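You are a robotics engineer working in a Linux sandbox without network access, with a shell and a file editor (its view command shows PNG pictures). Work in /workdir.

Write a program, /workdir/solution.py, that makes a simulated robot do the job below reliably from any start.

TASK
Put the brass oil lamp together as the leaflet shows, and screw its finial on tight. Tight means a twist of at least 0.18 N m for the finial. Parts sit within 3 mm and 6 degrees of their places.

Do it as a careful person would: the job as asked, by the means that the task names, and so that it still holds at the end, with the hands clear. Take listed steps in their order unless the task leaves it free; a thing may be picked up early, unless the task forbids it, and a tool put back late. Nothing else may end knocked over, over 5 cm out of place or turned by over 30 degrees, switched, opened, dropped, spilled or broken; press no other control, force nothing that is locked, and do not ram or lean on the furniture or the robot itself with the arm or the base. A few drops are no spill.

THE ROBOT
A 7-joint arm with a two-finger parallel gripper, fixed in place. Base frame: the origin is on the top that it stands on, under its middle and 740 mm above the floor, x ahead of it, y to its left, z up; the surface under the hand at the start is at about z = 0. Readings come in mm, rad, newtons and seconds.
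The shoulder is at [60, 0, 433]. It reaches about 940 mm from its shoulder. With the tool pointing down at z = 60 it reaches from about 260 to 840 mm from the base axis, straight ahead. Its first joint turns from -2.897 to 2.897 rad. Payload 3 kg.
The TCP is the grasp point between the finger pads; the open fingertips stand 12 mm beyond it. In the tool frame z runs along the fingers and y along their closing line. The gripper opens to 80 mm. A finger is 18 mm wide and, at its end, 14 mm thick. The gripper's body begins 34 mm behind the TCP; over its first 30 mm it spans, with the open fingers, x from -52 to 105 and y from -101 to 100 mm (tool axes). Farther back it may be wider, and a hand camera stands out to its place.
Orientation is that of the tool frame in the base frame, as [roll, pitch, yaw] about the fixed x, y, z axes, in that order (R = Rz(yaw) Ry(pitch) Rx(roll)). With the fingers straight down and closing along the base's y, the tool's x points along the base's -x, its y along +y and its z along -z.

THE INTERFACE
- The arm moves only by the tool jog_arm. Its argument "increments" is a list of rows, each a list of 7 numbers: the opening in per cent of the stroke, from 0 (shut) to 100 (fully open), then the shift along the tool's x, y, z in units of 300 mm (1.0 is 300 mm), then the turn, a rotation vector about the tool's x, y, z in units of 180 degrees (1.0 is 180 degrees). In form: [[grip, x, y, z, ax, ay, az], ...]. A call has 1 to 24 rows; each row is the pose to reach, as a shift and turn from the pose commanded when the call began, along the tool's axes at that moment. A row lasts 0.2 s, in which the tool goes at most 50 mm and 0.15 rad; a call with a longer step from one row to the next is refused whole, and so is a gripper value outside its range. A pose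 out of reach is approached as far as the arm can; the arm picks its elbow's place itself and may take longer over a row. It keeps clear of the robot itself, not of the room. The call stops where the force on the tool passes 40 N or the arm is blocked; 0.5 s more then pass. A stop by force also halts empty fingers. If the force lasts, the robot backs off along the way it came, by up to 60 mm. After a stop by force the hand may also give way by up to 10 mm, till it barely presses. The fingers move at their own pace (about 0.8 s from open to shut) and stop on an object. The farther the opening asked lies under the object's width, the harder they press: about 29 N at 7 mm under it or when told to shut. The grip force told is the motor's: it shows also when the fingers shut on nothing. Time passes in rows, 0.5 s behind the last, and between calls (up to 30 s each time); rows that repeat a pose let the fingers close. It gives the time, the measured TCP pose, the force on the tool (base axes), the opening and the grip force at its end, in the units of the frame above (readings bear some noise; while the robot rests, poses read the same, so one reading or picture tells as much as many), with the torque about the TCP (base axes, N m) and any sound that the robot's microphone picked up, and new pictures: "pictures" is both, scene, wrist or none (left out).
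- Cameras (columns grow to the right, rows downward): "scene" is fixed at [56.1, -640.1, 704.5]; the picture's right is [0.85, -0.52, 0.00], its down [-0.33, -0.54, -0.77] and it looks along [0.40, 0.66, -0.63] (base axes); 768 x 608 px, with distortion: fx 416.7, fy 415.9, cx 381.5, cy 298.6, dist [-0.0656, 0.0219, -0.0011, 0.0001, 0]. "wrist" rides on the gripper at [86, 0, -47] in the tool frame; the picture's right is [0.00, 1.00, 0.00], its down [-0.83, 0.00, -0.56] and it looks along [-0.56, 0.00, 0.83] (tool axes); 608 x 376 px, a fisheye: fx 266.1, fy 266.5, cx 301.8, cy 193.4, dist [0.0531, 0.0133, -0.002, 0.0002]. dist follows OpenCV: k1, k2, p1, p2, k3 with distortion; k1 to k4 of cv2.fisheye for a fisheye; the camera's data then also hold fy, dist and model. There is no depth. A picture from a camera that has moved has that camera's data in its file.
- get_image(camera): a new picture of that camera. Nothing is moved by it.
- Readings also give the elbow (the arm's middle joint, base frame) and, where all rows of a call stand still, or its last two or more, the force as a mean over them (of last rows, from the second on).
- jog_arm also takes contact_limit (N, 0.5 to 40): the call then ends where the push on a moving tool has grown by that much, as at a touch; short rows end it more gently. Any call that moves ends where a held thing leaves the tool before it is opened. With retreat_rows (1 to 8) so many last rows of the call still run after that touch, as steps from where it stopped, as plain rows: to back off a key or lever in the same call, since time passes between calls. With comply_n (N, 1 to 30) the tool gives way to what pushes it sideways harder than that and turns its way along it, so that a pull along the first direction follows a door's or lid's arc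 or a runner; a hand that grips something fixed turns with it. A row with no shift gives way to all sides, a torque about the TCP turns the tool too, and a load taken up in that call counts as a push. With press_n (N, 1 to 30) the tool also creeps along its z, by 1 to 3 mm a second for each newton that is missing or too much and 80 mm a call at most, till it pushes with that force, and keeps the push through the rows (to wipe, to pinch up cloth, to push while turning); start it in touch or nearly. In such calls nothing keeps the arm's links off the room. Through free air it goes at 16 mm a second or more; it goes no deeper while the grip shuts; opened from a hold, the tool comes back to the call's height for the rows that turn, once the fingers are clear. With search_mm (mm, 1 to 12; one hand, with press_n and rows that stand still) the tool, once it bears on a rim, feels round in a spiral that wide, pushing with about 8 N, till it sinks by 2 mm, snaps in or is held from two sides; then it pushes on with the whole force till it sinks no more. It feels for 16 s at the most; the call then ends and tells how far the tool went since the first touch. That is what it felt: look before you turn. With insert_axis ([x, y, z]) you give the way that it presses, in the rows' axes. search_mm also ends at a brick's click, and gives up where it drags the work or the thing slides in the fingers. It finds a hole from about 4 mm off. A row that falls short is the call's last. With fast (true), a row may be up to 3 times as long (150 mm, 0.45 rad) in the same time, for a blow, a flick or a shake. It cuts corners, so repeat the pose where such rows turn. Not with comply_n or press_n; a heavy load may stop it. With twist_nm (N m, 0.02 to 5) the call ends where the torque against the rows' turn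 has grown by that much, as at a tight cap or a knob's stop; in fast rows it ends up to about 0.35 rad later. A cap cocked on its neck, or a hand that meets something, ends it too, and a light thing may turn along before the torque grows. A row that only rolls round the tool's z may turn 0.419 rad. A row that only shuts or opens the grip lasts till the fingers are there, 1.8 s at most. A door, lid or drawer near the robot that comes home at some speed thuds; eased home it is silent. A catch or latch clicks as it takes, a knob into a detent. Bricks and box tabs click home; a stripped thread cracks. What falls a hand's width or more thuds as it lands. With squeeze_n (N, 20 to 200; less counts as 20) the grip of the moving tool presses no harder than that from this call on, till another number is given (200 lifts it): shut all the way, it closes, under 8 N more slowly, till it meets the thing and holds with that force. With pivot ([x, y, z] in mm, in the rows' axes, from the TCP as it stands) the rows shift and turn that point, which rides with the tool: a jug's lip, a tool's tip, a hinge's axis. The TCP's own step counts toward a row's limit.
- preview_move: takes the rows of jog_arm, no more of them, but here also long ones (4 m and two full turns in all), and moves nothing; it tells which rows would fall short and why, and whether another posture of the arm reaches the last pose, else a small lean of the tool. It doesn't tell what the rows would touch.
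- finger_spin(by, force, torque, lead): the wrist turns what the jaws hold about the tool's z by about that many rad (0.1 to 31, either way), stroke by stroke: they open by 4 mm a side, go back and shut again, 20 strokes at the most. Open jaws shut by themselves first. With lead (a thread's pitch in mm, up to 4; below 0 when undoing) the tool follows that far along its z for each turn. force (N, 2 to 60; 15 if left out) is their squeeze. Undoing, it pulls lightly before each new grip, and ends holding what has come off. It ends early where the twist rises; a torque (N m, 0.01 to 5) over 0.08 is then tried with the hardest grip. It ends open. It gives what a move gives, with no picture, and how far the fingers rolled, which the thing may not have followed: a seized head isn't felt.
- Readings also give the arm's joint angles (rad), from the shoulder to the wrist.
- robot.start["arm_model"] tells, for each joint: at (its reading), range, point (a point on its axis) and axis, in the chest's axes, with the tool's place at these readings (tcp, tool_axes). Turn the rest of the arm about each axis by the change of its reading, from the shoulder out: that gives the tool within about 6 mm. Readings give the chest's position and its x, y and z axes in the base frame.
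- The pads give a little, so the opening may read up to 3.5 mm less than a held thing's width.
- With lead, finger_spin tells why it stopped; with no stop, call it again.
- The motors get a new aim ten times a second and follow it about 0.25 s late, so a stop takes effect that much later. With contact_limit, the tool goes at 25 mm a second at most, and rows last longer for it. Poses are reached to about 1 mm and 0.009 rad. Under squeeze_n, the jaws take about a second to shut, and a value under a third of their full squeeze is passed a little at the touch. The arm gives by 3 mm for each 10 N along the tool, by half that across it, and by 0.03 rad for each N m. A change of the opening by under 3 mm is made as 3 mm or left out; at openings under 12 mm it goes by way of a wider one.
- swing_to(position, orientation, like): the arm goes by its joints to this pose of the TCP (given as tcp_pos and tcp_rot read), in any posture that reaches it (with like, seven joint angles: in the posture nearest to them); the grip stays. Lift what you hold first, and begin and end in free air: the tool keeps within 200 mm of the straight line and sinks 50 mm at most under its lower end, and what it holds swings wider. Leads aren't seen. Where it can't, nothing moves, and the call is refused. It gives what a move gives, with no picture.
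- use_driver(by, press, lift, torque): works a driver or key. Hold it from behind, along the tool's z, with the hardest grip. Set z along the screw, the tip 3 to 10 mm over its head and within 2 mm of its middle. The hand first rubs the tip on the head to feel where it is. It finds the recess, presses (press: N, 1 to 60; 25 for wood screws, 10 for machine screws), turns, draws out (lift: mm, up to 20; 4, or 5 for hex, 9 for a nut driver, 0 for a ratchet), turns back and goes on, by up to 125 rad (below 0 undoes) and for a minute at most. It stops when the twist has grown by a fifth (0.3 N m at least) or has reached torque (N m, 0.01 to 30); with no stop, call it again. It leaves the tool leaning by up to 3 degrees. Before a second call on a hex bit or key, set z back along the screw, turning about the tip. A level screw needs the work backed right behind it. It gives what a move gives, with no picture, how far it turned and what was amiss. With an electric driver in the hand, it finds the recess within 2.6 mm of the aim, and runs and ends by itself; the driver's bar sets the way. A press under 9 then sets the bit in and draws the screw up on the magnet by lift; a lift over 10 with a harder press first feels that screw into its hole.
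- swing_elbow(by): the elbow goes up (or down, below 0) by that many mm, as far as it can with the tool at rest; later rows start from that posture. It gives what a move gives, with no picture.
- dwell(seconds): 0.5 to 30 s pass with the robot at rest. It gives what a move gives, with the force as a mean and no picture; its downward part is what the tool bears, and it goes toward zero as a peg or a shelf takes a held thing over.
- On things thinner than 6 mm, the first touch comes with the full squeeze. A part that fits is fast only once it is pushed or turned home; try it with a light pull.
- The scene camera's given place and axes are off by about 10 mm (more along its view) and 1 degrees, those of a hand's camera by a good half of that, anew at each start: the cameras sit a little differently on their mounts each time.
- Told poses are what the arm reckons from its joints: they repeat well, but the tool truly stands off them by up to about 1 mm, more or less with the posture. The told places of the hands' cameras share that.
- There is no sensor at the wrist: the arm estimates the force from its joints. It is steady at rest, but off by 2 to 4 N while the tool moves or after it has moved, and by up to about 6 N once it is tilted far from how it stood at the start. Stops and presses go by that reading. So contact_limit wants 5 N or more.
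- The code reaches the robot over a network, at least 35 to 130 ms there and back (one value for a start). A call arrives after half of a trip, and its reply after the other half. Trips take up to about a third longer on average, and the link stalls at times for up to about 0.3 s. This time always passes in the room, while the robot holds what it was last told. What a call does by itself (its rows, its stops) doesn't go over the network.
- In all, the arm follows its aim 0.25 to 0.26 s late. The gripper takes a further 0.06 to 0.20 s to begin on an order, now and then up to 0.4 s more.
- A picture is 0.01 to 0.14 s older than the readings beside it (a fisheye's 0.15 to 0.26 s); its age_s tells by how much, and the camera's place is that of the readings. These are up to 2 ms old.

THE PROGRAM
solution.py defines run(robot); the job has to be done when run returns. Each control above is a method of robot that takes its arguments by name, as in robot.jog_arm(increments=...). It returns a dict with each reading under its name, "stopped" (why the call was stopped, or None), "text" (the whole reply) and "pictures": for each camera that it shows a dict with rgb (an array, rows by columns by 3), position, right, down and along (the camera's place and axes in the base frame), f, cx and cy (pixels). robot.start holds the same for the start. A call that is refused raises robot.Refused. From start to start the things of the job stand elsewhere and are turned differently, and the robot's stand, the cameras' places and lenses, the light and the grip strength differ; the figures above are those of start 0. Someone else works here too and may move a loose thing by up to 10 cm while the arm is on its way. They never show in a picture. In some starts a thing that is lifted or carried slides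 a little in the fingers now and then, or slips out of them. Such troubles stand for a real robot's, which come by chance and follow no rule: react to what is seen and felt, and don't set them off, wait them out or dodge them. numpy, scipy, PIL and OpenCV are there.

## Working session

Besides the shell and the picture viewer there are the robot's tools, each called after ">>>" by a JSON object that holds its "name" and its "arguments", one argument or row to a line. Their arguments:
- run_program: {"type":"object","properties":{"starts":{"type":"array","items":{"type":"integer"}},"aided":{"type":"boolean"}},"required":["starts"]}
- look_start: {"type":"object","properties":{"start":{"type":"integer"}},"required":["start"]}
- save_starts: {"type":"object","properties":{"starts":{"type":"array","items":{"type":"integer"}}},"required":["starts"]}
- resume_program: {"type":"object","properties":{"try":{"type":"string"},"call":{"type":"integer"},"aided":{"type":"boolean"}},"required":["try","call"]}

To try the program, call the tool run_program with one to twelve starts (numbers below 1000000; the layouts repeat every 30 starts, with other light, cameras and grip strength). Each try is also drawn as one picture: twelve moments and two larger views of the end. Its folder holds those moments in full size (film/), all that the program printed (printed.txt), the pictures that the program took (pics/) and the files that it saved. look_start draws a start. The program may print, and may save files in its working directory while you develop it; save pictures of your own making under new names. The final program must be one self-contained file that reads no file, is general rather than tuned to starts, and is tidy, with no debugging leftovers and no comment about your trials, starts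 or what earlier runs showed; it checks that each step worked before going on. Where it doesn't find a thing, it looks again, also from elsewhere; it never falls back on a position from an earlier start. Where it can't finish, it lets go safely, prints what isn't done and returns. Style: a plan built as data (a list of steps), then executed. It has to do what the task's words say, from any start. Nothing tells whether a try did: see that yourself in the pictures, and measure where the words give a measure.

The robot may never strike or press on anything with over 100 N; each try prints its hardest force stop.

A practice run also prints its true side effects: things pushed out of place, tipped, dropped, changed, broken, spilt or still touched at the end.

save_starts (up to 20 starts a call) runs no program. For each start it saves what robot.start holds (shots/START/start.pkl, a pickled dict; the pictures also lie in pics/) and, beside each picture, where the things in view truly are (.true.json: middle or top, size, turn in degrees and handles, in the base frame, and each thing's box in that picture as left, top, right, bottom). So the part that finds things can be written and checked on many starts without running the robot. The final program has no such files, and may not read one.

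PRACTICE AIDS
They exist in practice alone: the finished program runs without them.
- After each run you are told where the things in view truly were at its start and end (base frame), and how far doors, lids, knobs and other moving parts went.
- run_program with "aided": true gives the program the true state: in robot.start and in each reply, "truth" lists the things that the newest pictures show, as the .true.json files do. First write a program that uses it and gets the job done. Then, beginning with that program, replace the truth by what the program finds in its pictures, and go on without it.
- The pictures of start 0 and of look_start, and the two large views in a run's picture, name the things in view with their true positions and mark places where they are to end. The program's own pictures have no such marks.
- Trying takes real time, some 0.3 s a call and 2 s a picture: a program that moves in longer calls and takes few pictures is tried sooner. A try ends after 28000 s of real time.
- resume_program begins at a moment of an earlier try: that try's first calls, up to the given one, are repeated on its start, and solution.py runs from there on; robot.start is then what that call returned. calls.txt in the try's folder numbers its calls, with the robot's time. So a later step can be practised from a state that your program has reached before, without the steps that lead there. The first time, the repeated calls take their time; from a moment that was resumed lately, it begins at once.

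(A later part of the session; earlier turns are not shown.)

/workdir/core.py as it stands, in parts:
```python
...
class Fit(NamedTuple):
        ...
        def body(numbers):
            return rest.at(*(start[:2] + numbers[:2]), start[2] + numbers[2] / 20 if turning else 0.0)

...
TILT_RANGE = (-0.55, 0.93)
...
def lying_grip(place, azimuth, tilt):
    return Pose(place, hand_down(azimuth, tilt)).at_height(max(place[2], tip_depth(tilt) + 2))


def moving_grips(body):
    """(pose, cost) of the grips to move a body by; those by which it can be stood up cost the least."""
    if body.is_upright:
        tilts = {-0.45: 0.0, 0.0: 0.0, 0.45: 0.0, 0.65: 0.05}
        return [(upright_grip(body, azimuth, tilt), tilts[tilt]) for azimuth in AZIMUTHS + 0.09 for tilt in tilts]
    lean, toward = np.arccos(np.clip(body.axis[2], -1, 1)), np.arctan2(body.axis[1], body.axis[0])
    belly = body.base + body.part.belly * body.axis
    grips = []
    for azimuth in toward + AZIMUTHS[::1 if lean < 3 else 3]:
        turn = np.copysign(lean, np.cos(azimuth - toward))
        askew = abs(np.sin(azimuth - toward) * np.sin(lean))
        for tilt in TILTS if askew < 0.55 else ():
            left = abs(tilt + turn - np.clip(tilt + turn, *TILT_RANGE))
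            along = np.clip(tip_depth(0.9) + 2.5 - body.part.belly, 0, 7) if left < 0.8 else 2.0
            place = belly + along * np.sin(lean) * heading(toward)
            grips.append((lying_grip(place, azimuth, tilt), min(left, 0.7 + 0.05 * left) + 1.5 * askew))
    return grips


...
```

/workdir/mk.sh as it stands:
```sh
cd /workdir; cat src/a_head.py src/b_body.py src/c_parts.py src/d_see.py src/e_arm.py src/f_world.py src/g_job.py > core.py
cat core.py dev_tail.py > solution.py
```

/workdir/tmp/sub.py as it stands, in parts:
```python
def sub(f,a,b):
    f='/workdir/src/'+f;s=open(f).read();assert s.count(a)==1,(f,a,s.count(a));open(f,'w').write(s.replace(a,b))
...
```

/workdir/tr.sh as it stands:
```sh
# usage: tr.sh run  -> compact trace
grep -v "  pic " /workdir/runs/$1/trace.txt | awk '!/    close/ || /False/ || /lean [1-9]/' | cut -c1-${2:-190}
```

View /workdir/tmp/discv2.png

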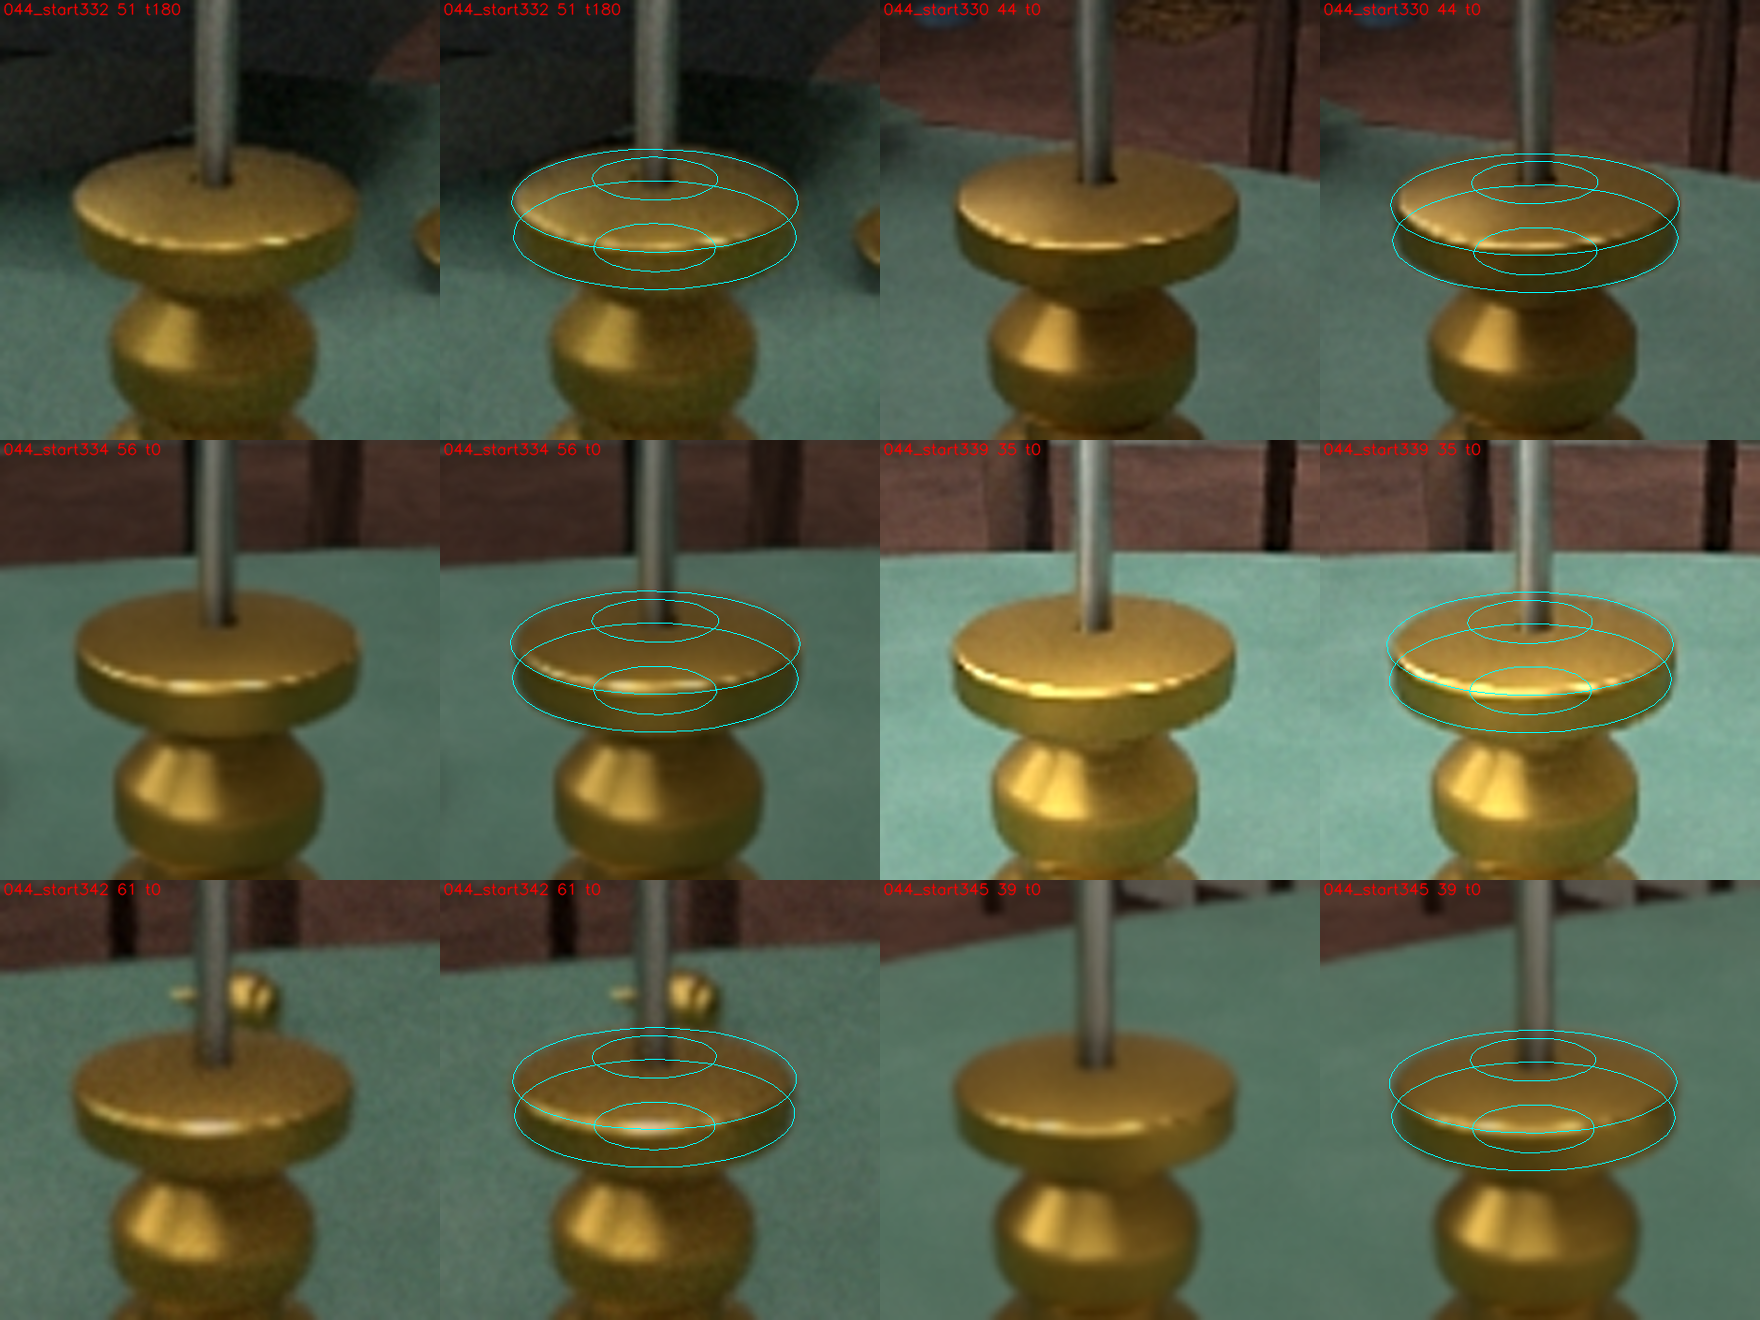

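>>> {"name": "run_program", "arguments": {
  "starts": [330,334,345],
  "aided": true
}}

```text
start 330: the program ran to its end; ended at 704 s after 421 calls; force stops 0; side effects: none; picture: runs/045_start330/film.png
truly, at the start (base frame, mm): lamp foot middle [405.0, 174.0, 103.0], turned 129.0 degrees; bell piece middle [381.0, -61.0, 9.0], turned -131.0 degrees; vase piece middle [825.0, 337.0, 15.0], turned -138.0 degrees; disc piece middle [288.0, -59.0, 6.0], turned -145.0 degrees; spool piece middle [502.0, 264.0, 12.0], turned -3.0 degrees; large oil dish middle [500.0, 13.0, 13.0], turned -8.0 degrees; ball piece middle [568.0, 121.0, 10.0], turned 75.0 degrees; small oil dish middle [567.0, 364.0, 11.0], turned 63.0 degrees; cone piece middle [269.0, -228.0, 6.0], turned -83.0 degrees; finial middle [732.0, 255.0, 14.0], turned 158.0 degrees
truly, at the end (base frame, mm): lamp foot middle [405.0, 174.0, 103.0], turned 129.0 degrees; bell piece middle [381.0, -61.0, 9.0], turned -131.0 degrees; vase piece middle [825.0, 337.0, 15.0], turned -138.0 degrees; disc piece middle [278.0, -336.0, 6.0], turned 114.0 degrees; spool piece middle [516.0, 252.0, 12.0], turned 54.0 degrees; large oil dish middle [500.0, 13.0, 13.0], turned -8.0 degrees; small oil dish middle [567.0, 364.0, 11.0], turned 63.0 degrees; cone piece middle [269.0, -228.0, 6.0], turned -82.0 degrees; finial middle [732.0, 255.0, 14.0], turned 158.0 degrees; leaflet middle [684.0, -93.0, 133.0], turned -135.0 degrees
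ball wanted 180 failed the ball slipped out of the fingers 137
ball wanted 0 got 0 in 77 s
disc wanted 180 got 180 in 153 s
disc wanted 0 got 0 in 145 s
spool wanted 180 got 180 in 142 s
spool wanted 0 failed the spool slipped out of the fingers 180
The lamp is put together and its finial is tight.

start 334: the program ran to its end; ended at 946 s after 515 calls; force stops 0; side effects: none; picture: runs/045_start334/film.png
truly, at the start (base frame, mm): lamp foot middle [413.0, -227.0, 103.0], turned -98.0 degrees; bell piece middle [174.0, -225.0, 9.0], turned 175.0 degrees; vase piece middle [660.0, -119.0, 15.0], turned -131.0 degrees; disc piece middle [242.0, -399.0, 6.0], turned -29.0 degrees; spool piece middle [546.0, -114.0, 12.0], turned 132.0 degrees; large oil dish middle [40.0, -265.0, 13.0], turned 13.0 degrees; ball piece middle [355.0, -100.0, 10.0], turned 93.0 degrees; small oil dish middle [256.0, -167.0, 11.0], turned 104.0 degrees; cone piece middle [206.0, -281.0, 6.0], turned -3.0 degrees; finial middle [613.0, -357.0, 14.0], turned 130.0 degrees; leaflet middle [304.0, -549.0, 133.0], turned -179.0 degrees
truly, at the end (base frame, mm): lamp foot middle [413.0, -227.0, 103.0], turned -98.0 degrees; bell piece middle [174.0, -225.0, 9.0], turned 175.0 degrees; vase piece middle [660.0, -119.0, 15.0], turned -131.0 degrees; disc piece middle [400.0, -2.0, 6.0], turned 24.0 degrees; spool piece middle [558.0, -157.0, 12.0], turned 102.0 degrees; large oil dish middle [40.0, -265.0, 13.0], turned 13.0 degrees; ball piece middle [514.0, -30.0, 10.0], turned 9.0 degrees; small oil dish middle [256.0, -167.0, 11.0], turned 104.0 degrees; cone piece middle [206.0, -281.0, 6.0], turned -3.0 degrees; finial middle [613.0, -357.0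, 14.0], turned 130.0 degrees
ball wanted 180 failed the ball slipped out of the fingers 137
ball wanted 0 failed the ball slipped out of the fingers 43
disc wanted 180 failed the disc slipped out of the fingers 180
disc wanted 0 got 0 in 188 s
spool wanted 180 got 180 in 137 s
spool wanted 0 failed the spool slipped out of the fingers 180
The lamp is put together and its finial is tight.

start 345: the program ran to its end; ended at 920 s after 527 calls; force stops 0; side effects: none; picture: runs/045_start345/film.png
truly, at the start (base frame, mm): lamp foot middle [527.0, 131.0, 103.0], turned 48.0 degrees; bell piece middle [297.0, 161.0, 9.0], turned -139.0 degrees; vase piece middle [592.0, 248.0, 15.0], turned 121.0 degrees; disc piece middle [217.0, -110.0, 6.0], turned -4.0 degrees; spool piece middle [477.0, 41.0, 12.0], turned 169.0 degrees; large oil dish middle [412.0, -54.0, 13.0], turned 130.0 degrees; ball piece middle [412.0, 76.0, 10.0], turned 124.0 degrees; small oil dish middle [691.0, 233.0, 11.0], turned 37.0 degrees; cone piece middle [325.0, -115.0, 6.0], turned 151.0 degrees; finial middle [753.0, 309.0, 14.0], turned -62.0 degrees; leaflet middle [735.0, -20.0, 133.0], turned -132.0 degrees
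truly, at the end (base frame, mm): lamp foot middle [527.0, 131.0, 103.0], turned 48.0 degrees; bell piece middle [297.0, 161.0, 9.0], turned -139.0 degrees; vase piece middle [592.0, 248.0, 15.0], turned 121.0 degrees; disc piece middle [367.0, -256.0, 6.0], turned 170.0 degrees; spool piece middle [472.0, 318.0, 12.0], turned -115.0 degrees; large oil dish middle [412.0, -54.0, 13.0], turned 130.0 degrees; ball piece middle [358.0, 333.0, 15.0], turned -148.0 degrees; small oil dish middle [691.0, 233.0, 11.0], turned 37.0 degrees; cone piece middle [325.0, -115.0, 6.0], turned 151.0 degrees; leaflet middle [735.0, -20.0, 133.0], turned -132.0 degrees
ball wanted 180 got 180 in 202 s
ball wanted 0 failed the ball slipped out of the fingers 90
disc wanted 180 got 180 in 144 s
disc wanted 0 got 0 in 142 s
spool wanted 180 got 180 in 187 s
spool wanted 0 got 0 in 138 s
The lamp is put together and its finial is tight.
```

```bash
cd /workdir; for s in 330 334 345; do echo == $s; sh tr.sh 045_start$s 200 | grep -E "take|chamfer|put_down|X check|!" | grep -v "X take\|X visit" | sed 's/q \[[^]]*\]//; s/array//g' | cut -c1-150 | awk '!/chamfer.* None/' ; done | head -190
```

```text
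== 330
  55.6 take ball threading_grips False  tilt 0.72 gap 46.0 N 0.0
  67.6     chamfer ball False true tilt 0 believed 0 
  69.6 take ball threading_grips False  tilt 0.72 gap 46.0 N 0.1
  91.1 take ball moving_grips True  tilt -0.52 gap 28.9 N 38.5
 108.1   ! jog_arm fetch>stand_up>put_down>move tcp [415.9 382.   15.9] gap 28.9 F [-1.1, -1.4, -0.7] stopped in row 10: the force on the tool changed
 111.8 put_down [('finial', ([730.2, 256.6,  13.5]), ([-0.9,  0.4,  0. ])), ('ball', ([420.1, 376.5,  13.6]), ([ 0.6, -0.6,  0.5]))]
 121.8 take ball moving_grips False  tilt -0.12 gap 46.0 N 0.0
 128.1 take ball moving_grips False  tilt -0.52 gap 46.0 N 0.1
 149.4   ! jog_arm fetch>stand_up>take>leave>move tcp [421.9 373.  108.3] gap 0.0 F [2.4, -0.5, 0.9] stopped in row 9: the held thing left the tool; t
 150.8   X check_hold Failure the ball slipped out of the fingers
 162.5 take ball moving_grips False  tilt 0.60 gap 46.4 N 0.0
 181.4 take ball moving_grips True  tilt -0.52 gap 29.4 N 38.6
 198.9 put_down [('finial', ([731. , 254.4,  13.5]), ([-0.9,  0.4,  0. ])), ('ball', ([365.2, 347.7,  10. ]), ([0., 0., 1.]))]
 207.4     chamfer ball False true tilt 0 believed 0 
 215.3 take ball threading_grips True  tilt 0.72 gap 28.9 N 39.5
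 225.7   ! jog_arm put_down>move tcp [378.4 332.9  16.3] gap 28.9 F [-0.8, 1.2, 1.3] stopped in row 10: the force on the tool changed by as much as wa
 229.2 put_down [('finial', ([731. , 254.4,  13.5]), ([-0.9,  0.4,  0. ])), ('ball', ([377.8, 331.6,  10. ]), ([0., 0., 1.]))]
 243.7     chamfer disc False true tilt 0 believed 0 
 246.2 take disc threading_grips False  tilt 0.72 gap 61.9 N 0.1
 256.5     chamfer disc False true tilt 0 believed 180 
 265.0 take disc moving_grips True  tilt 0.90 gap 45.0 N 38.8
 284.0   ! jog_arm fetch>stand_up>put_down>move tcp [ 301.9 -390.8   24.2] gap 45.0 F [0.7, -1.3, 0.2] stopped in row 10: the force on the tool change
 287.5 put_down [('finial', ([731. , 254.4,  13.5]), ([-0.9,  0.4,  0. ])), ('ball', ([377.8, 331.6,  10. ]), ([0., 0., 1.]))]
 320.1 take disc moving_grips True  tilt 0.91 gap 44.8 N 38.8
 343.2   ! jog_arm fetch>stand_up>put_down>move tcp [ 366.6 -342.7   15. ] gap 44.8 F [1.4, 0.2, 0.8] stopped in row 9: the force on the tool changed 
 346.9 put_down [('finial', ([731. , 254.4,  13.5]), ([-0.9,  0.4,  0. ])), ('ball', ([377.5, 331.3,  10. ]), ([0., 0., 1.])), ('disc', ([ 365. , -343
 359.8     chamfer disc True true tilt 180 believed 0 
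 368.4 take disc threading_grips True  tilt 0.72 gap 45.2 N 38.9
 381.9 put_down [('finial', ([731. , 254.4,  13.5]), ([-0.9,  0.4,  0. ])), ('ball', ([377.5, 331.3,  10. ]), ([0., 0., 1.])), ('disc', ([ 325.6, -299
 390.2     chamfer disc True true tilt 180 believed 0 
 392.3 take disc threading_grips False  tilt 0.72 gap 62.1 N 0.1
 412.2 take disc moving_grips True  tilt -0.52 gap 44.8 N 39.2
 429.3 put_down [('finial', ([731. , 254.4,  13.5]), ([-0.9,  0.4,  0. ])), ('ball', ([377.5, 331.3,  10. ]), ([0., 0., 1.])), ('disc', ([ 280.8, -338
 457.1 take disc moving_grips True  tilt 0.90 gap 45.4 N 38.9
 480.8   ! jog_arm fetch>stand_up>put_down>move tcp [ 311.3 -385.8   15.1] gap 45.4 F [-0.8, -3.1, 0.7] stopped in row 10: the force on the tool chang
 484.3 put_down [('finial', ([731. , 254.4,  13.5]), ([-0.9,  0.4,  0. ])), ('ball', ([377.5, 331.3,  10. ]), ([0., 0., 1.])), ('disc', ([ 310.3, -385
 501.9     chamfer disc False true tilt 0 believed 0 
 510.7 take disc threading_grips True  tilt 0.72 gap 44.8 N 38.5
 523.1   ! jog_arm put_down>move tcp [ 278.8 -335.6   16.6] gap 44.8 F [0.7, -0.2, 2.3] stopped in row 9: the force on the tool changed by as much as 
 526.6 put_down [('finial', ([731. , 254.4,  13.5]), ([-0.9,  0.4,  0. ])), ('ball', ([377.5, 331.3,  10. ]), ([0., 0., 1.])), ('disc', ([ 278.2, -335
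 528.5   ! detour 5
 546.0     chamfer spool False true tilt 0 believed 0 
 548.5 take spool threading_grips False  tilt 0.72 gap 39.7 N 0.0
 559.9     chamfer spool False true tilt 0 believed 180 
 568.6 take spool moving_grips True  tilt 0.75 gap 23.0 N 39.0
 587.9   ! jog_arm fetch>stand_up>put_down>move tcp [517.1 248.6  15.8] gap 23.0 F [1.8, -1.9, 2.4] stopped in row 10: the force on the tool changed b
 591.4 put_down [('finial', ([730.3, 254.3,  13.5]), ([-0.9,  0.4,  0. ])), ('ball', ([378.4, 331.3,  10. ]), ([0., 0., 1.])), ('disc', ([ 278.2, -335
 615.1 take spool moving_grips True  tilt -0.52 gap 23.0 N 39.1
 637.0 put_down [('finial', ([730.3, 254.3,  13.5]), ([-0.9,  0.4,  0. ])), ('ball', ([378.5, 330.8,  10. ]), ([0., 0., 1.])), ('disc', ([ 278.2, -335
 647.3     chamfer spool True true tilt 180 believed 0 
 656.3 take spool threading_grips True  tilt 0.72 gap 23.2 N 39.3
 668.7 put_down [('finial', ([730.3, 254.3,  13.5]), ([-0.9,  0.4,  0. ])), ('ball', ([378.5, 331.1,  10. ]), ([0., 0., 1.])), ('disc', ([ 278.2, -335
 680.4     chamfer spool True true tilt 180 believed 0 
 682.9 take spool threading_grips False  tilt 0.71 gap 40.1 N 0.1
 694.2     chamfer spool True true tilt 180 believed 180 
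 701.0   ! jog_arm fetch>stand_up>take>leave>move tcp [514.9 252.8  64. ] gap 0.0 F [1.0, -1.2, -0.5] stopped in row 4: the held thing left the tool; 
 702.5   X check_hold Failure the spool slipped out of the fingers
== 334
  60.7     chamfer ball False true tilt 0 believed 0 
  63.2 take ball threading_grips False  tilt 0.72 gap 46.0 N 0.0
  76.1     chamfer ball False true tilt 0 believed 180 
  84.4 take ball moving_grips True  tilt 0.40 gap 29.0 N 23.5
 103.1   ! jog_arm fetch>stand_up>put_down>move tcp [457.1 -66.3  21.2] gap 29.0 F [-0.7, 0.0, -0.9] stopped in row 5: the force on the tool changed b
 106.6 put_down [('finial', ([ 612.3, -355.9,   13.5]), ([-0.7,  0.8,  0. ]))]
 122.5     chamfer ball False true tilt 0 believed 180 
 130.8 take ball moving_grips True  tilt 0.41 gap 29.2 N 23.5
 148.6   ! jog_arm fetch>stand_up>put_down>move tcp [524.3  -5.1  19.4] gap 29.2 F [-2.9, -0.7, -2.0] stopped in row 8: the force on the tool changed 
 152.1 put_down [('finial', ([ 615.2, -355.7,   13.5]), ([-0.5,  0.9,  0. ]))]
 168.9     chamfer ball False true tilt 0 believed 180 
 177.2 take ball moving_grips True  tilt 0.90 gap 29.2 N 24.4
 200.6   ! jog_arm fetch>stand_up>put_down>move tcp [577.2   2.5  15.9] gap 29.2 F [-0.1, 1.5, -0.8] stopped in row 9: the force on the tool changed b
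 204.5 put_down [('finial', ([ 612.3, -355.7,   13.5]), ([-0.7,  0.8,  0. ]))]
 226.1 take ball moving_grips True  tilt 0.90 gap 29.2 N 23.7
 241.5   ! jog_arm fetch>stand_up>put_down>move tcp [456.2 -62.6  19.2] gap 29.2 F [-1.5, -1.4, 0.4] stopped in row 9: the force on the tool changed b
 245.2 put_down [('finial', ([ 613.6, -355. ,   13.5]), ([-0.7,  0.7,  0. ])), ('ball', ([455.1, -61.5,  10. ]), ([0., 0., 1.]))]
 259.2     chamfer ball True true tilt 180 believed 0 
 267.5 take ball threading_grips True  tilt 0.72 gap 29.2 N 23.9
 270.9   ! swing_to put_down>visit>travel tcp [440.6 -72.  102.1] gap 0.0 F [-1.1, -0.5, -3.7] the held thing left the tool; the commanded pose is now
 270.9   ! swing off False [ 0.1  0.6 -0.2  2.2 -0.1  0.9 -0.2] [ 0.4  0.6 -0.4  2.3 -0.2  0.9 -0.4]
 272.3   X check_hold Failure the ball slipped out of the fingers
 272.3   X put_down Failure the ball slipped out of the fingers
 295.5 take ball moving_grips True  tilt -0.12 gap 29.8 N 23.6
 306.7   ! jog_arm fetch>stand_up>put_down>move tcp [453.8 -60.3  17.3] gap 29.5 F [-1.9, -0.4, -3.5] stopped in row 9: the force on the tool changed 
 310.4 put_down [('finial', ([ 613.8, -356.5,   13.5]), ([-0.6,  0.8,  0. ])), ('ball', ([449.8, -62.7,  10. ]), ([0., 0., 1.]))]
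 319.3     chamfer ball True true tilt 161 believed 0 
 321.5 take ball threading_grips False  tilt 0.72 gap 45.5 N 0.1
 332.5     chamfer ball True true tilt 161 believed 180 
 340.6 take ball moving_grips True  tilt 0.60 gap 29.0 N 24.8
 356.1   ! jog_arm fetch>stand_up>put_down>move tcp [458.5 -68.3  18.3] gap 29.0 F [-1.2, -1.2, -2.3] stopped in row 9: the force on the tool changed 
 359.4 put_down [('finial', ([ 613.8, -356.5,   13.5]), ([-0.6,  0.8,  0. ]))]
 375.5   ! swing off True [-1.   0.   0.6  2.5  0.3  1.1  0.3] [-0.8  0.   0.3  2.5  0.3  1.1  0.3]
 377.6   ! swing off True [-1.6  0.   1.2  2.5  0.7  1.1  0.6] [-0.8  0.   0.4  2.5  0.7  1.1  0.6]
 383.0     chamfer ball True true tilt 180 believed 0 
 385.1 take ball threading_grips False  tilt 0.72 gap 46.0 N 0.1
 397.5     chamfer ball True true tilt 180 believed 180 
 405.5 take ball moving_grips True  tilt 0.90 gap 29.2 N 24.4
 412.4   ! swing_to fetch>stand_up>put_down>visit>travel tcp [516.9  -8.3 131. ] gap 0.0 F [-0.8, -2.2, 0.6] the held thing left the tool; the command
 412.4   ! swing off False [-1.1  0.7  0.9  2.6  0.1 -0.  -1.6] [-1.2  0.7  0.9  2.6  0.  -0.  -1.5]
 413.8   X check_hold Failure the ball slipped out of the fingers
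 413.8   X put_down Failure the ball slipped out of the fingers
 415.2   ! detour 4
 419.6   ! swing off True [-0.6  0.4  0.5  1.9  0.  -0.3 -1.8] [-0.6  0.4  0.4  1.9 -0.1 -0.3 -1.7]
 434.0     chamfer disc False true tilt 0 believed 0 
 436.0 take disc threading_grips False  tilt 0.72 gap 61.5 N 0.0
 447.4     chamfer disc False true tilt 0 believed 180 
 455.8 take disc moving_grips True  tilt 0.20 gap 45.0 N 23.6
 478.0 put_down [('finial', ([ 613.4, -356.1,   13.5]), ([-0.6,  0.8,  0. ])), ('disc', ([ 308.5, -310.9,    6. ]), ([-0., -0., -1.]))]
 495.6 take disc moving_grips True  tilt -0.52 gap 45.0 N 23.9
 503.1   ! swing off True [-0.7  0.   0.   2.4  0.1  1.3 -2.3] [-1.3  0.   0.6  2.4  0.1  1.3 -2.3]
 518.5   ! jog_arm fetch>stand_up>put_down>move tcp [520.2   8.5  24.5] gap 44.8 F [-2.2, 0.2, -0.8] stopped in row 10: the force on the tool changed 
 522.0 put_down [('finial', ([ 613.4, -356.1,   13.5]), ([-0.6,  0.8,  0. ])), ('disc', ([520.1,  -3.7,  23. ]), ([ 0., -1., -0.]))]
 548.4 take disc moving_grips True  tilt 0.90 gap 45.0 N 24.1
 567.9 put_down [('finial', ([ 613.4, -356.1,   13.5]), ([-0.6,  0.8,  0. ])), ('ball', ([514.6, -30.6,  10. ]), ([0., 0., 1.])), ('disc', ([396., -53
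 579.5     chamfer disc True true tilt 180 believed 0 
 586.5   ! jog_arm fetch>take>leave>move tcp [396.6 -52.8  72. ] gap 13.0 F [-1.4, -1.1, -2.9] stopped in row 5: the held thing left the tool; the com
 588.0   X check_hold Failure the disc slipped out of the fingers
 602.0     chamfer disc True true tilt 180 believed 0 
 604.2 take disc threading_grips False  tilt 0.72 gap 62.0 N 0.0
 613.9     chamfer disc True true tilt 180 believed 180 
 621.5 take disc moving_grips True  tilt 0.76 gap 45.0 N 23.9
 638.3   ! jog_arm fetch>stand_up>put_down>move tcp [390.3 -42.1  25.7] gap 45.0 F [-1.8, 0.6, 0.4] stopped in row 10: the force on the tool changed b
 641.9 put_down [('finial', ([ 613.4, -356.1,   13.5]), ([-0.6,  0.8,  0. ])), ('ball', ([514.6, -29.9,  10. ]), ([0., 0., 1.])), ('disc', ([412.7, -7
 652.6     chamfer disc True true tilt 180 believed 0 
 654.6 take disc threading_grips False  tilt 0.72 gap 62.0 N 0.1
 663.4   ! swing off True [ 0.   0.  -0.4  2.5  0.3  1.3 -1.3] [ 0.2  0.  -0.5  2.5  0.3  1.3 -1.3]
 666.4   ! swing off True [-0.5 -0.   0.2  2.5  0.1  1.2 -3. ] [ 0.2 -0.  -0.4  2.5  0.1  1.2 -3. ]
 680.0 take disc moving_grips True  tilt -0.53 gap 45.5 N 24.5
 696.8   ! jog_arm fetch>stand_up>put_down>move tcp [400.7   9.8  24.8] gap 45.5 F [-2.0, 0.9, -1.4] stopped in row 10: the force on the tool changed 
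 700.5 put_down [('finial', ([ 613.4, -356.1,   13.5]), ([-0.6,  0.8,  0. ])), ('ball', ([514. , -29.6,  10. ]), ([0., 0., 1.])), ('disc', ([404.2,   
 728.1 take disc moving_grips True  tilt -0.52 gap 45.0 N 23.7
 741.4   ! jog_arm fetch>stand_up>put_down>move tcp [398.9  -2.7  17.4] gap 45.0 F [-2.6, 0.9, -3.5] stopped in row 8: the force on the tool changed b
 744.9 put_down [('finial', ([ 613.4, -356.1,   13.5]), ([-0.6,  0.8,  0. ])), ('ball', ([514.1, -30. ,  10. ]), ([0., 0., 1.])), ('disc', ([399.1,  -
 756.0     chamfer disc False true tilt 0 believed 0 
 764.1 take disc threading_grips True  tilt 0.72 gap 45.5 N 23.6
 778.1 put_down [('finial', ([ 613.4, -356.1,   13.5]), ([-0.6,  0.8,  0. ])), ('ball', ([514.1, -30. ,  10. ]), ([0., 0., 1.])), ('disc', ([399.8,  -
 790.2     chamfer spool False true tilt 0 believed 0 
 793.0 take spool threading_grips False  tilt 0.72 gap 40.5 N 0.1
 803.4     chamfer spool False true tilt 0 believed 180 
 812.4 take spool moving_grips True  tilt 0.90 gap 23.2 N 24.3
 837.5 put_down [('finial', ([ 613.4, -356.1,   13.5]), ([-0.6,  0.8,  0. ])), ('ball', ([514.3, -29.8,  10. ]), ([0., 0., 1.])), ('disc', ([399.7,  -
 862.4 take spool moving_grips True  tilt -0.52 gap 23.2 N 23.7
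 877.5   ! jog_arm fetch>stand_up>put_down>move tcp [ 558.  -153.5   18.2] gap 23.2 F [-1.7, -0.2, -1.6] stopped in row 10: the force on the tool chan
 881.2 put_down [('finial', ([ 613.4, -355.2,   13.5]), ([-0.6,  0.8,  0. ])), ('ball', ([514.3, -29.2,  10. ]), ([0., 0., 1.])), ('disc', ([399.3,  -
 891.9     chamfer spool True true tilt 180 believed 0 
 900.2 take spool threading_grips True  tilt 0.72 gap 23.2 N 23.6
 915.5 put_down [('finial', ([ 612.6, -356.5,   13.5]), ([-0.6,  0.8,  0. ])), ('ball', ([514.4, -30.4,  10. ]), ([0., 0., 1.])), ('disc', ([399.6,  -
 922.9     chamfer spool True true tilt 180 believed 0 
 925.1 take spool threading_grips False  tilt 0.72 gap 40.2 N 0.0
 934.9     chamfer spool True true tilt 180 believed 180 
 942.8   ! jog_arm fetch>stand_up>take>leave>move tcp [ 554.9 -157.3   67.3] gap 0.0 F [-2.3, -2.4, 0.3] stopped in row 5: the held thing left the too
 944.1   X check_hold Failure the spool slipped out of the fingers
== 345
  66.7     chamfer ball False true tilt 0 believed 0 
  69.3 take ball threading_grips False  tilt 0.72 gap 46.1 N 0.1
  82.4     chamfer ball False true tilt 0 believed 180 
  90.3 take ball moving_grips True  tilt 0.40 gap 29.0 N 37.1
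 112.7 put_down [('finial', ([753.8, 308.4,  13.5]), ([ 0.4, -0.9,  0. ]))]
 131.2     chamfer ball False true tilt 0 believed 180 
 139.6 take ball moving_grips True  tilt 0.75 gap 29.1 N 36.9
 154.6   ! jog_arm fetch>stand_up>put_down>move tcp [423.8 369.6  16.9] gap 29.1 F [0.5, 0.8, 0.0] stopped in row 9: the force on the tool changed by 
 158.1 put_down [('finial', ([754.2, 308.5,  13.5]), ([ 0.5, -0.9,  0. ]))]
 181.9 take ball moving_grips True  tilt -0.52 gap 29.1 N 36.8
 202.9 put_down [('finial', ([754.8, 307.6,  13.5]), ([ 0.4, -0.9,  0. ])), ('ball', ([380.1, 330.2,  10. ]), ([0., 0., 1.]))]
 211.8     chamfer ball True true tilt 173 believed 0 
 219.8 take ball threading_grips True  tilt 0.72 gap 29.0 N 37.4
 233.6 put_down [('finial', ([754.8, 307.6,  13.5]), ([ 0.4, -0.9,  0. ])), ('ball', ([378.4, 331.2,  10. ]), ([0., 0., 1.]))]
 241.8     chamfer ball True true tilt 180 believed 0 
 244.1 take ball threading_grips False  tilt 0.72 gap 45.9 N 0.0
 254.4     chamfer ball True true tilt 180 believed 180 
 263.5 take ball moving_grips True  tilt 0.90 gap 29.3 N 37.4
 279.9   ! jog_arm fetch>stand_up>put_down>move tcp [423.8 369.3  16.1] gap 29.3 F [0.6, -0.4, 0.9] stopped in row 9: the force on the tool changed by
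 283.3 put_down [('finial', ([753.4, 308.7,  13.5]), ([ 0.5, -0.9,  0. ]))]
 306.4   ! jog_arm fetch>stand_up>take>leave>move tcp [416.2 377.7  83.4] gap 0.0 F [-1.9, -1.0, -1.2] stopped in row 7: the held thing left the tool;
 307.7   X check_hold Failure the ball slipped out of the fingers
 310.2   ! detour 4
 333.5     chamfer disc False true tilt 0 believed 0 
 335.5 take disc threading_grips False  tilt 0.85 gap 61.6 N 0.0
 347.8     chamfer disc False true tilt 0 believed 180 
 356.6 take disc moving_grips True  tilt 0.90 gap 45.1 N 36.6
 370.8   ! jog_arm fetch>stand_up>put_down>move tcp [ 402.7 -218.9   24.3] gap 45.1 F [0.7, 1.2, 0.1] stopped in row 9: the force on the tool changed 
 374.3 put_down [('finial', ([755. , 307.9,  13.5]), ([ 0.5, -0.9,  0. ]))]
 399.6 take disc moving_grips True  tilt -0.40 gap 45.1 N 37.2
 421.6 put_down [('finial', ([755. , 307.9,  13.5]), ([ 0.5, -0.9,  0. ])), ('disc', ([ 367.6, -256.9,    6. ]), ([0., 0., 1.]))]
 429.3     chamfer disc True true tilt 180 believed 0 
 438.3 take disc threading_grips True  tilt 0.72 gap 44.6 N 37.3
 450.2   ! jog_arm put_down>move tcp [ 368.  -256.3   16.8] gap 44.6 F [1.8, -0.4, -0.4] stopped in row 10: the force on the tool changed by as much a
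 453.6 put_down [('finial', ([755. , 307.9,  13.5]), ([ 0.5, -0.9,  0. ])), ('disc', ([ 367.5, -255.9,    6. ]), ([0., 0., 1.]))]
 455.1   ! detour 3
 469.3     chamfer disc True true tilt 180 believed 0 
```

```bash
cd /workdir && cat > tmp/e4.py <<'EOF'
import sys; sys.path.insert(0,'/workdir/tmp')
from sub import *
sub('g_job.py','''    """(pose, cost) of the grips to move a body by; those by which it can be stood up cost the least."""''',
'''    """(pose, cost) of the grips to move a body by; those by which it can be righted the most cost the least."""''')
sub('g_job.py','''    belly = body.base + body.part.belly * body.axis
''','''    belly = body.base + body.part.belly * body.axis
    left_at_best = (lean - np.ptp(TILT_RANGE)) * (lean > 2.1)
''')
sub('g_job.py','''            grips.append((lying_grip(place, azimuth, tilt), min(left, 0.7 + 0.05 * left) + 1.5 * askew))
''','''            grips.append((lying_grip(place, azimuth, tilt), min(left - left_at_best, 0.7 + 0.05 * left) + 1.5 * askew))
''')
EOF
python3 tmp/e4.py; sh mk.sh; awk 'length>120' core.py; (OMP_NUM_THREADS=1 timeout 280 python3 tmp/fake.py 1 4 17 2>&1 | tail -12) & (OMP_NUM_THREADS=1 timeout 280 python3 tmp/fake.py 9 23 27 2>&1 | tail -12); wait; cat core.py dev_tail.py dev_stage.py > solution.py
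```

```text
AttributeError: 'FW' object has no attribute 'tops'
"""

The above exception was the direct cause of the following exception:

Traceback (most recent call last):
  File "/workdir/tmp/fake.py", line 91, in <module>
    for r in P.imap(trial,map(int,sys.argv[1:])): print(r,flush=True)
             ~~~~~~^^^^^^^^^^^^^^^^^^^^^^^^^^^^^
AttributeError: 'FW' object has no attribute 'tops'
AttributeError: 'FW' object has no attribute 'tops'
"""

The above exception was the direct cause of the following exception:

Traceback (most recent call last):
  File "/workdir/tmp/fake.py", line 91, in <module>
    for r in P.imap(trial,map(int,sys.argv[1:])): print(r,flush=True)
             ~~~~~~^^^^^^^^^^^^^^^^^^^^^^^^^^^^^
AttributeError: 'FW' object has no attribute 'tops'
```

```bash
cd /workdir && grep -n "class FW" -A14 tmp/fake.py | cut -c1-220
```

```text
12:class FW(W):
13-    def view(s,pic,tool,o): return V(s,tool)
14-    def take_in(s,*a): pass
15-    def height_error(s,*a): return 0
16-    def is_free(s,spot): return room_left(np.array([[*spot[:2], 30, 50], [*spot[:2], 100, 110]]), s.obstacles()[1:]) >= 0
17-def loose_ik(pose,q):
18-    lo,hi=core.JOINT_LOW,core.JOINT_HIGH
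19-    r=solve_joints(pose,q)
20-    if r is None:
21-        core.JOINT_LOW,core.JOINT_HIGH=lo-0.05,hi+0.05;r=solve_joints(pose,q);core.JOINT_LOW,core.JOINT_HIGH=lo,hi
22-    return r
23-class Rob:
24-    class Refused(Exception): pass
25-    def __init__(s,q): s.q=q;s.gap=80;s.start=s.rep();s.swings=0;s.job=None;s.length=0
26-    def rep(s,stopped=None):
```

```bash
cd /workdir && sed -i 's/^class FW(W):/class FW(W):\n    tops={}\n    def tell_ends(s,*a): pass/' tmp/fake.py && OMP_NUM_THREADS=1 timeout 400 python3 tmp/fake.py 1 4 17 9 2>&1 | tail -12 | cut -c1-200
```

```text
1 ok fim fim swings 71 det  len 65 39s 
4 ok fim swings 88 det  len 54 22s 
17 ok fim fim swings 98 det  len 63 44s 
9 ok fim fim swings 79 det  len 51 34s 
```

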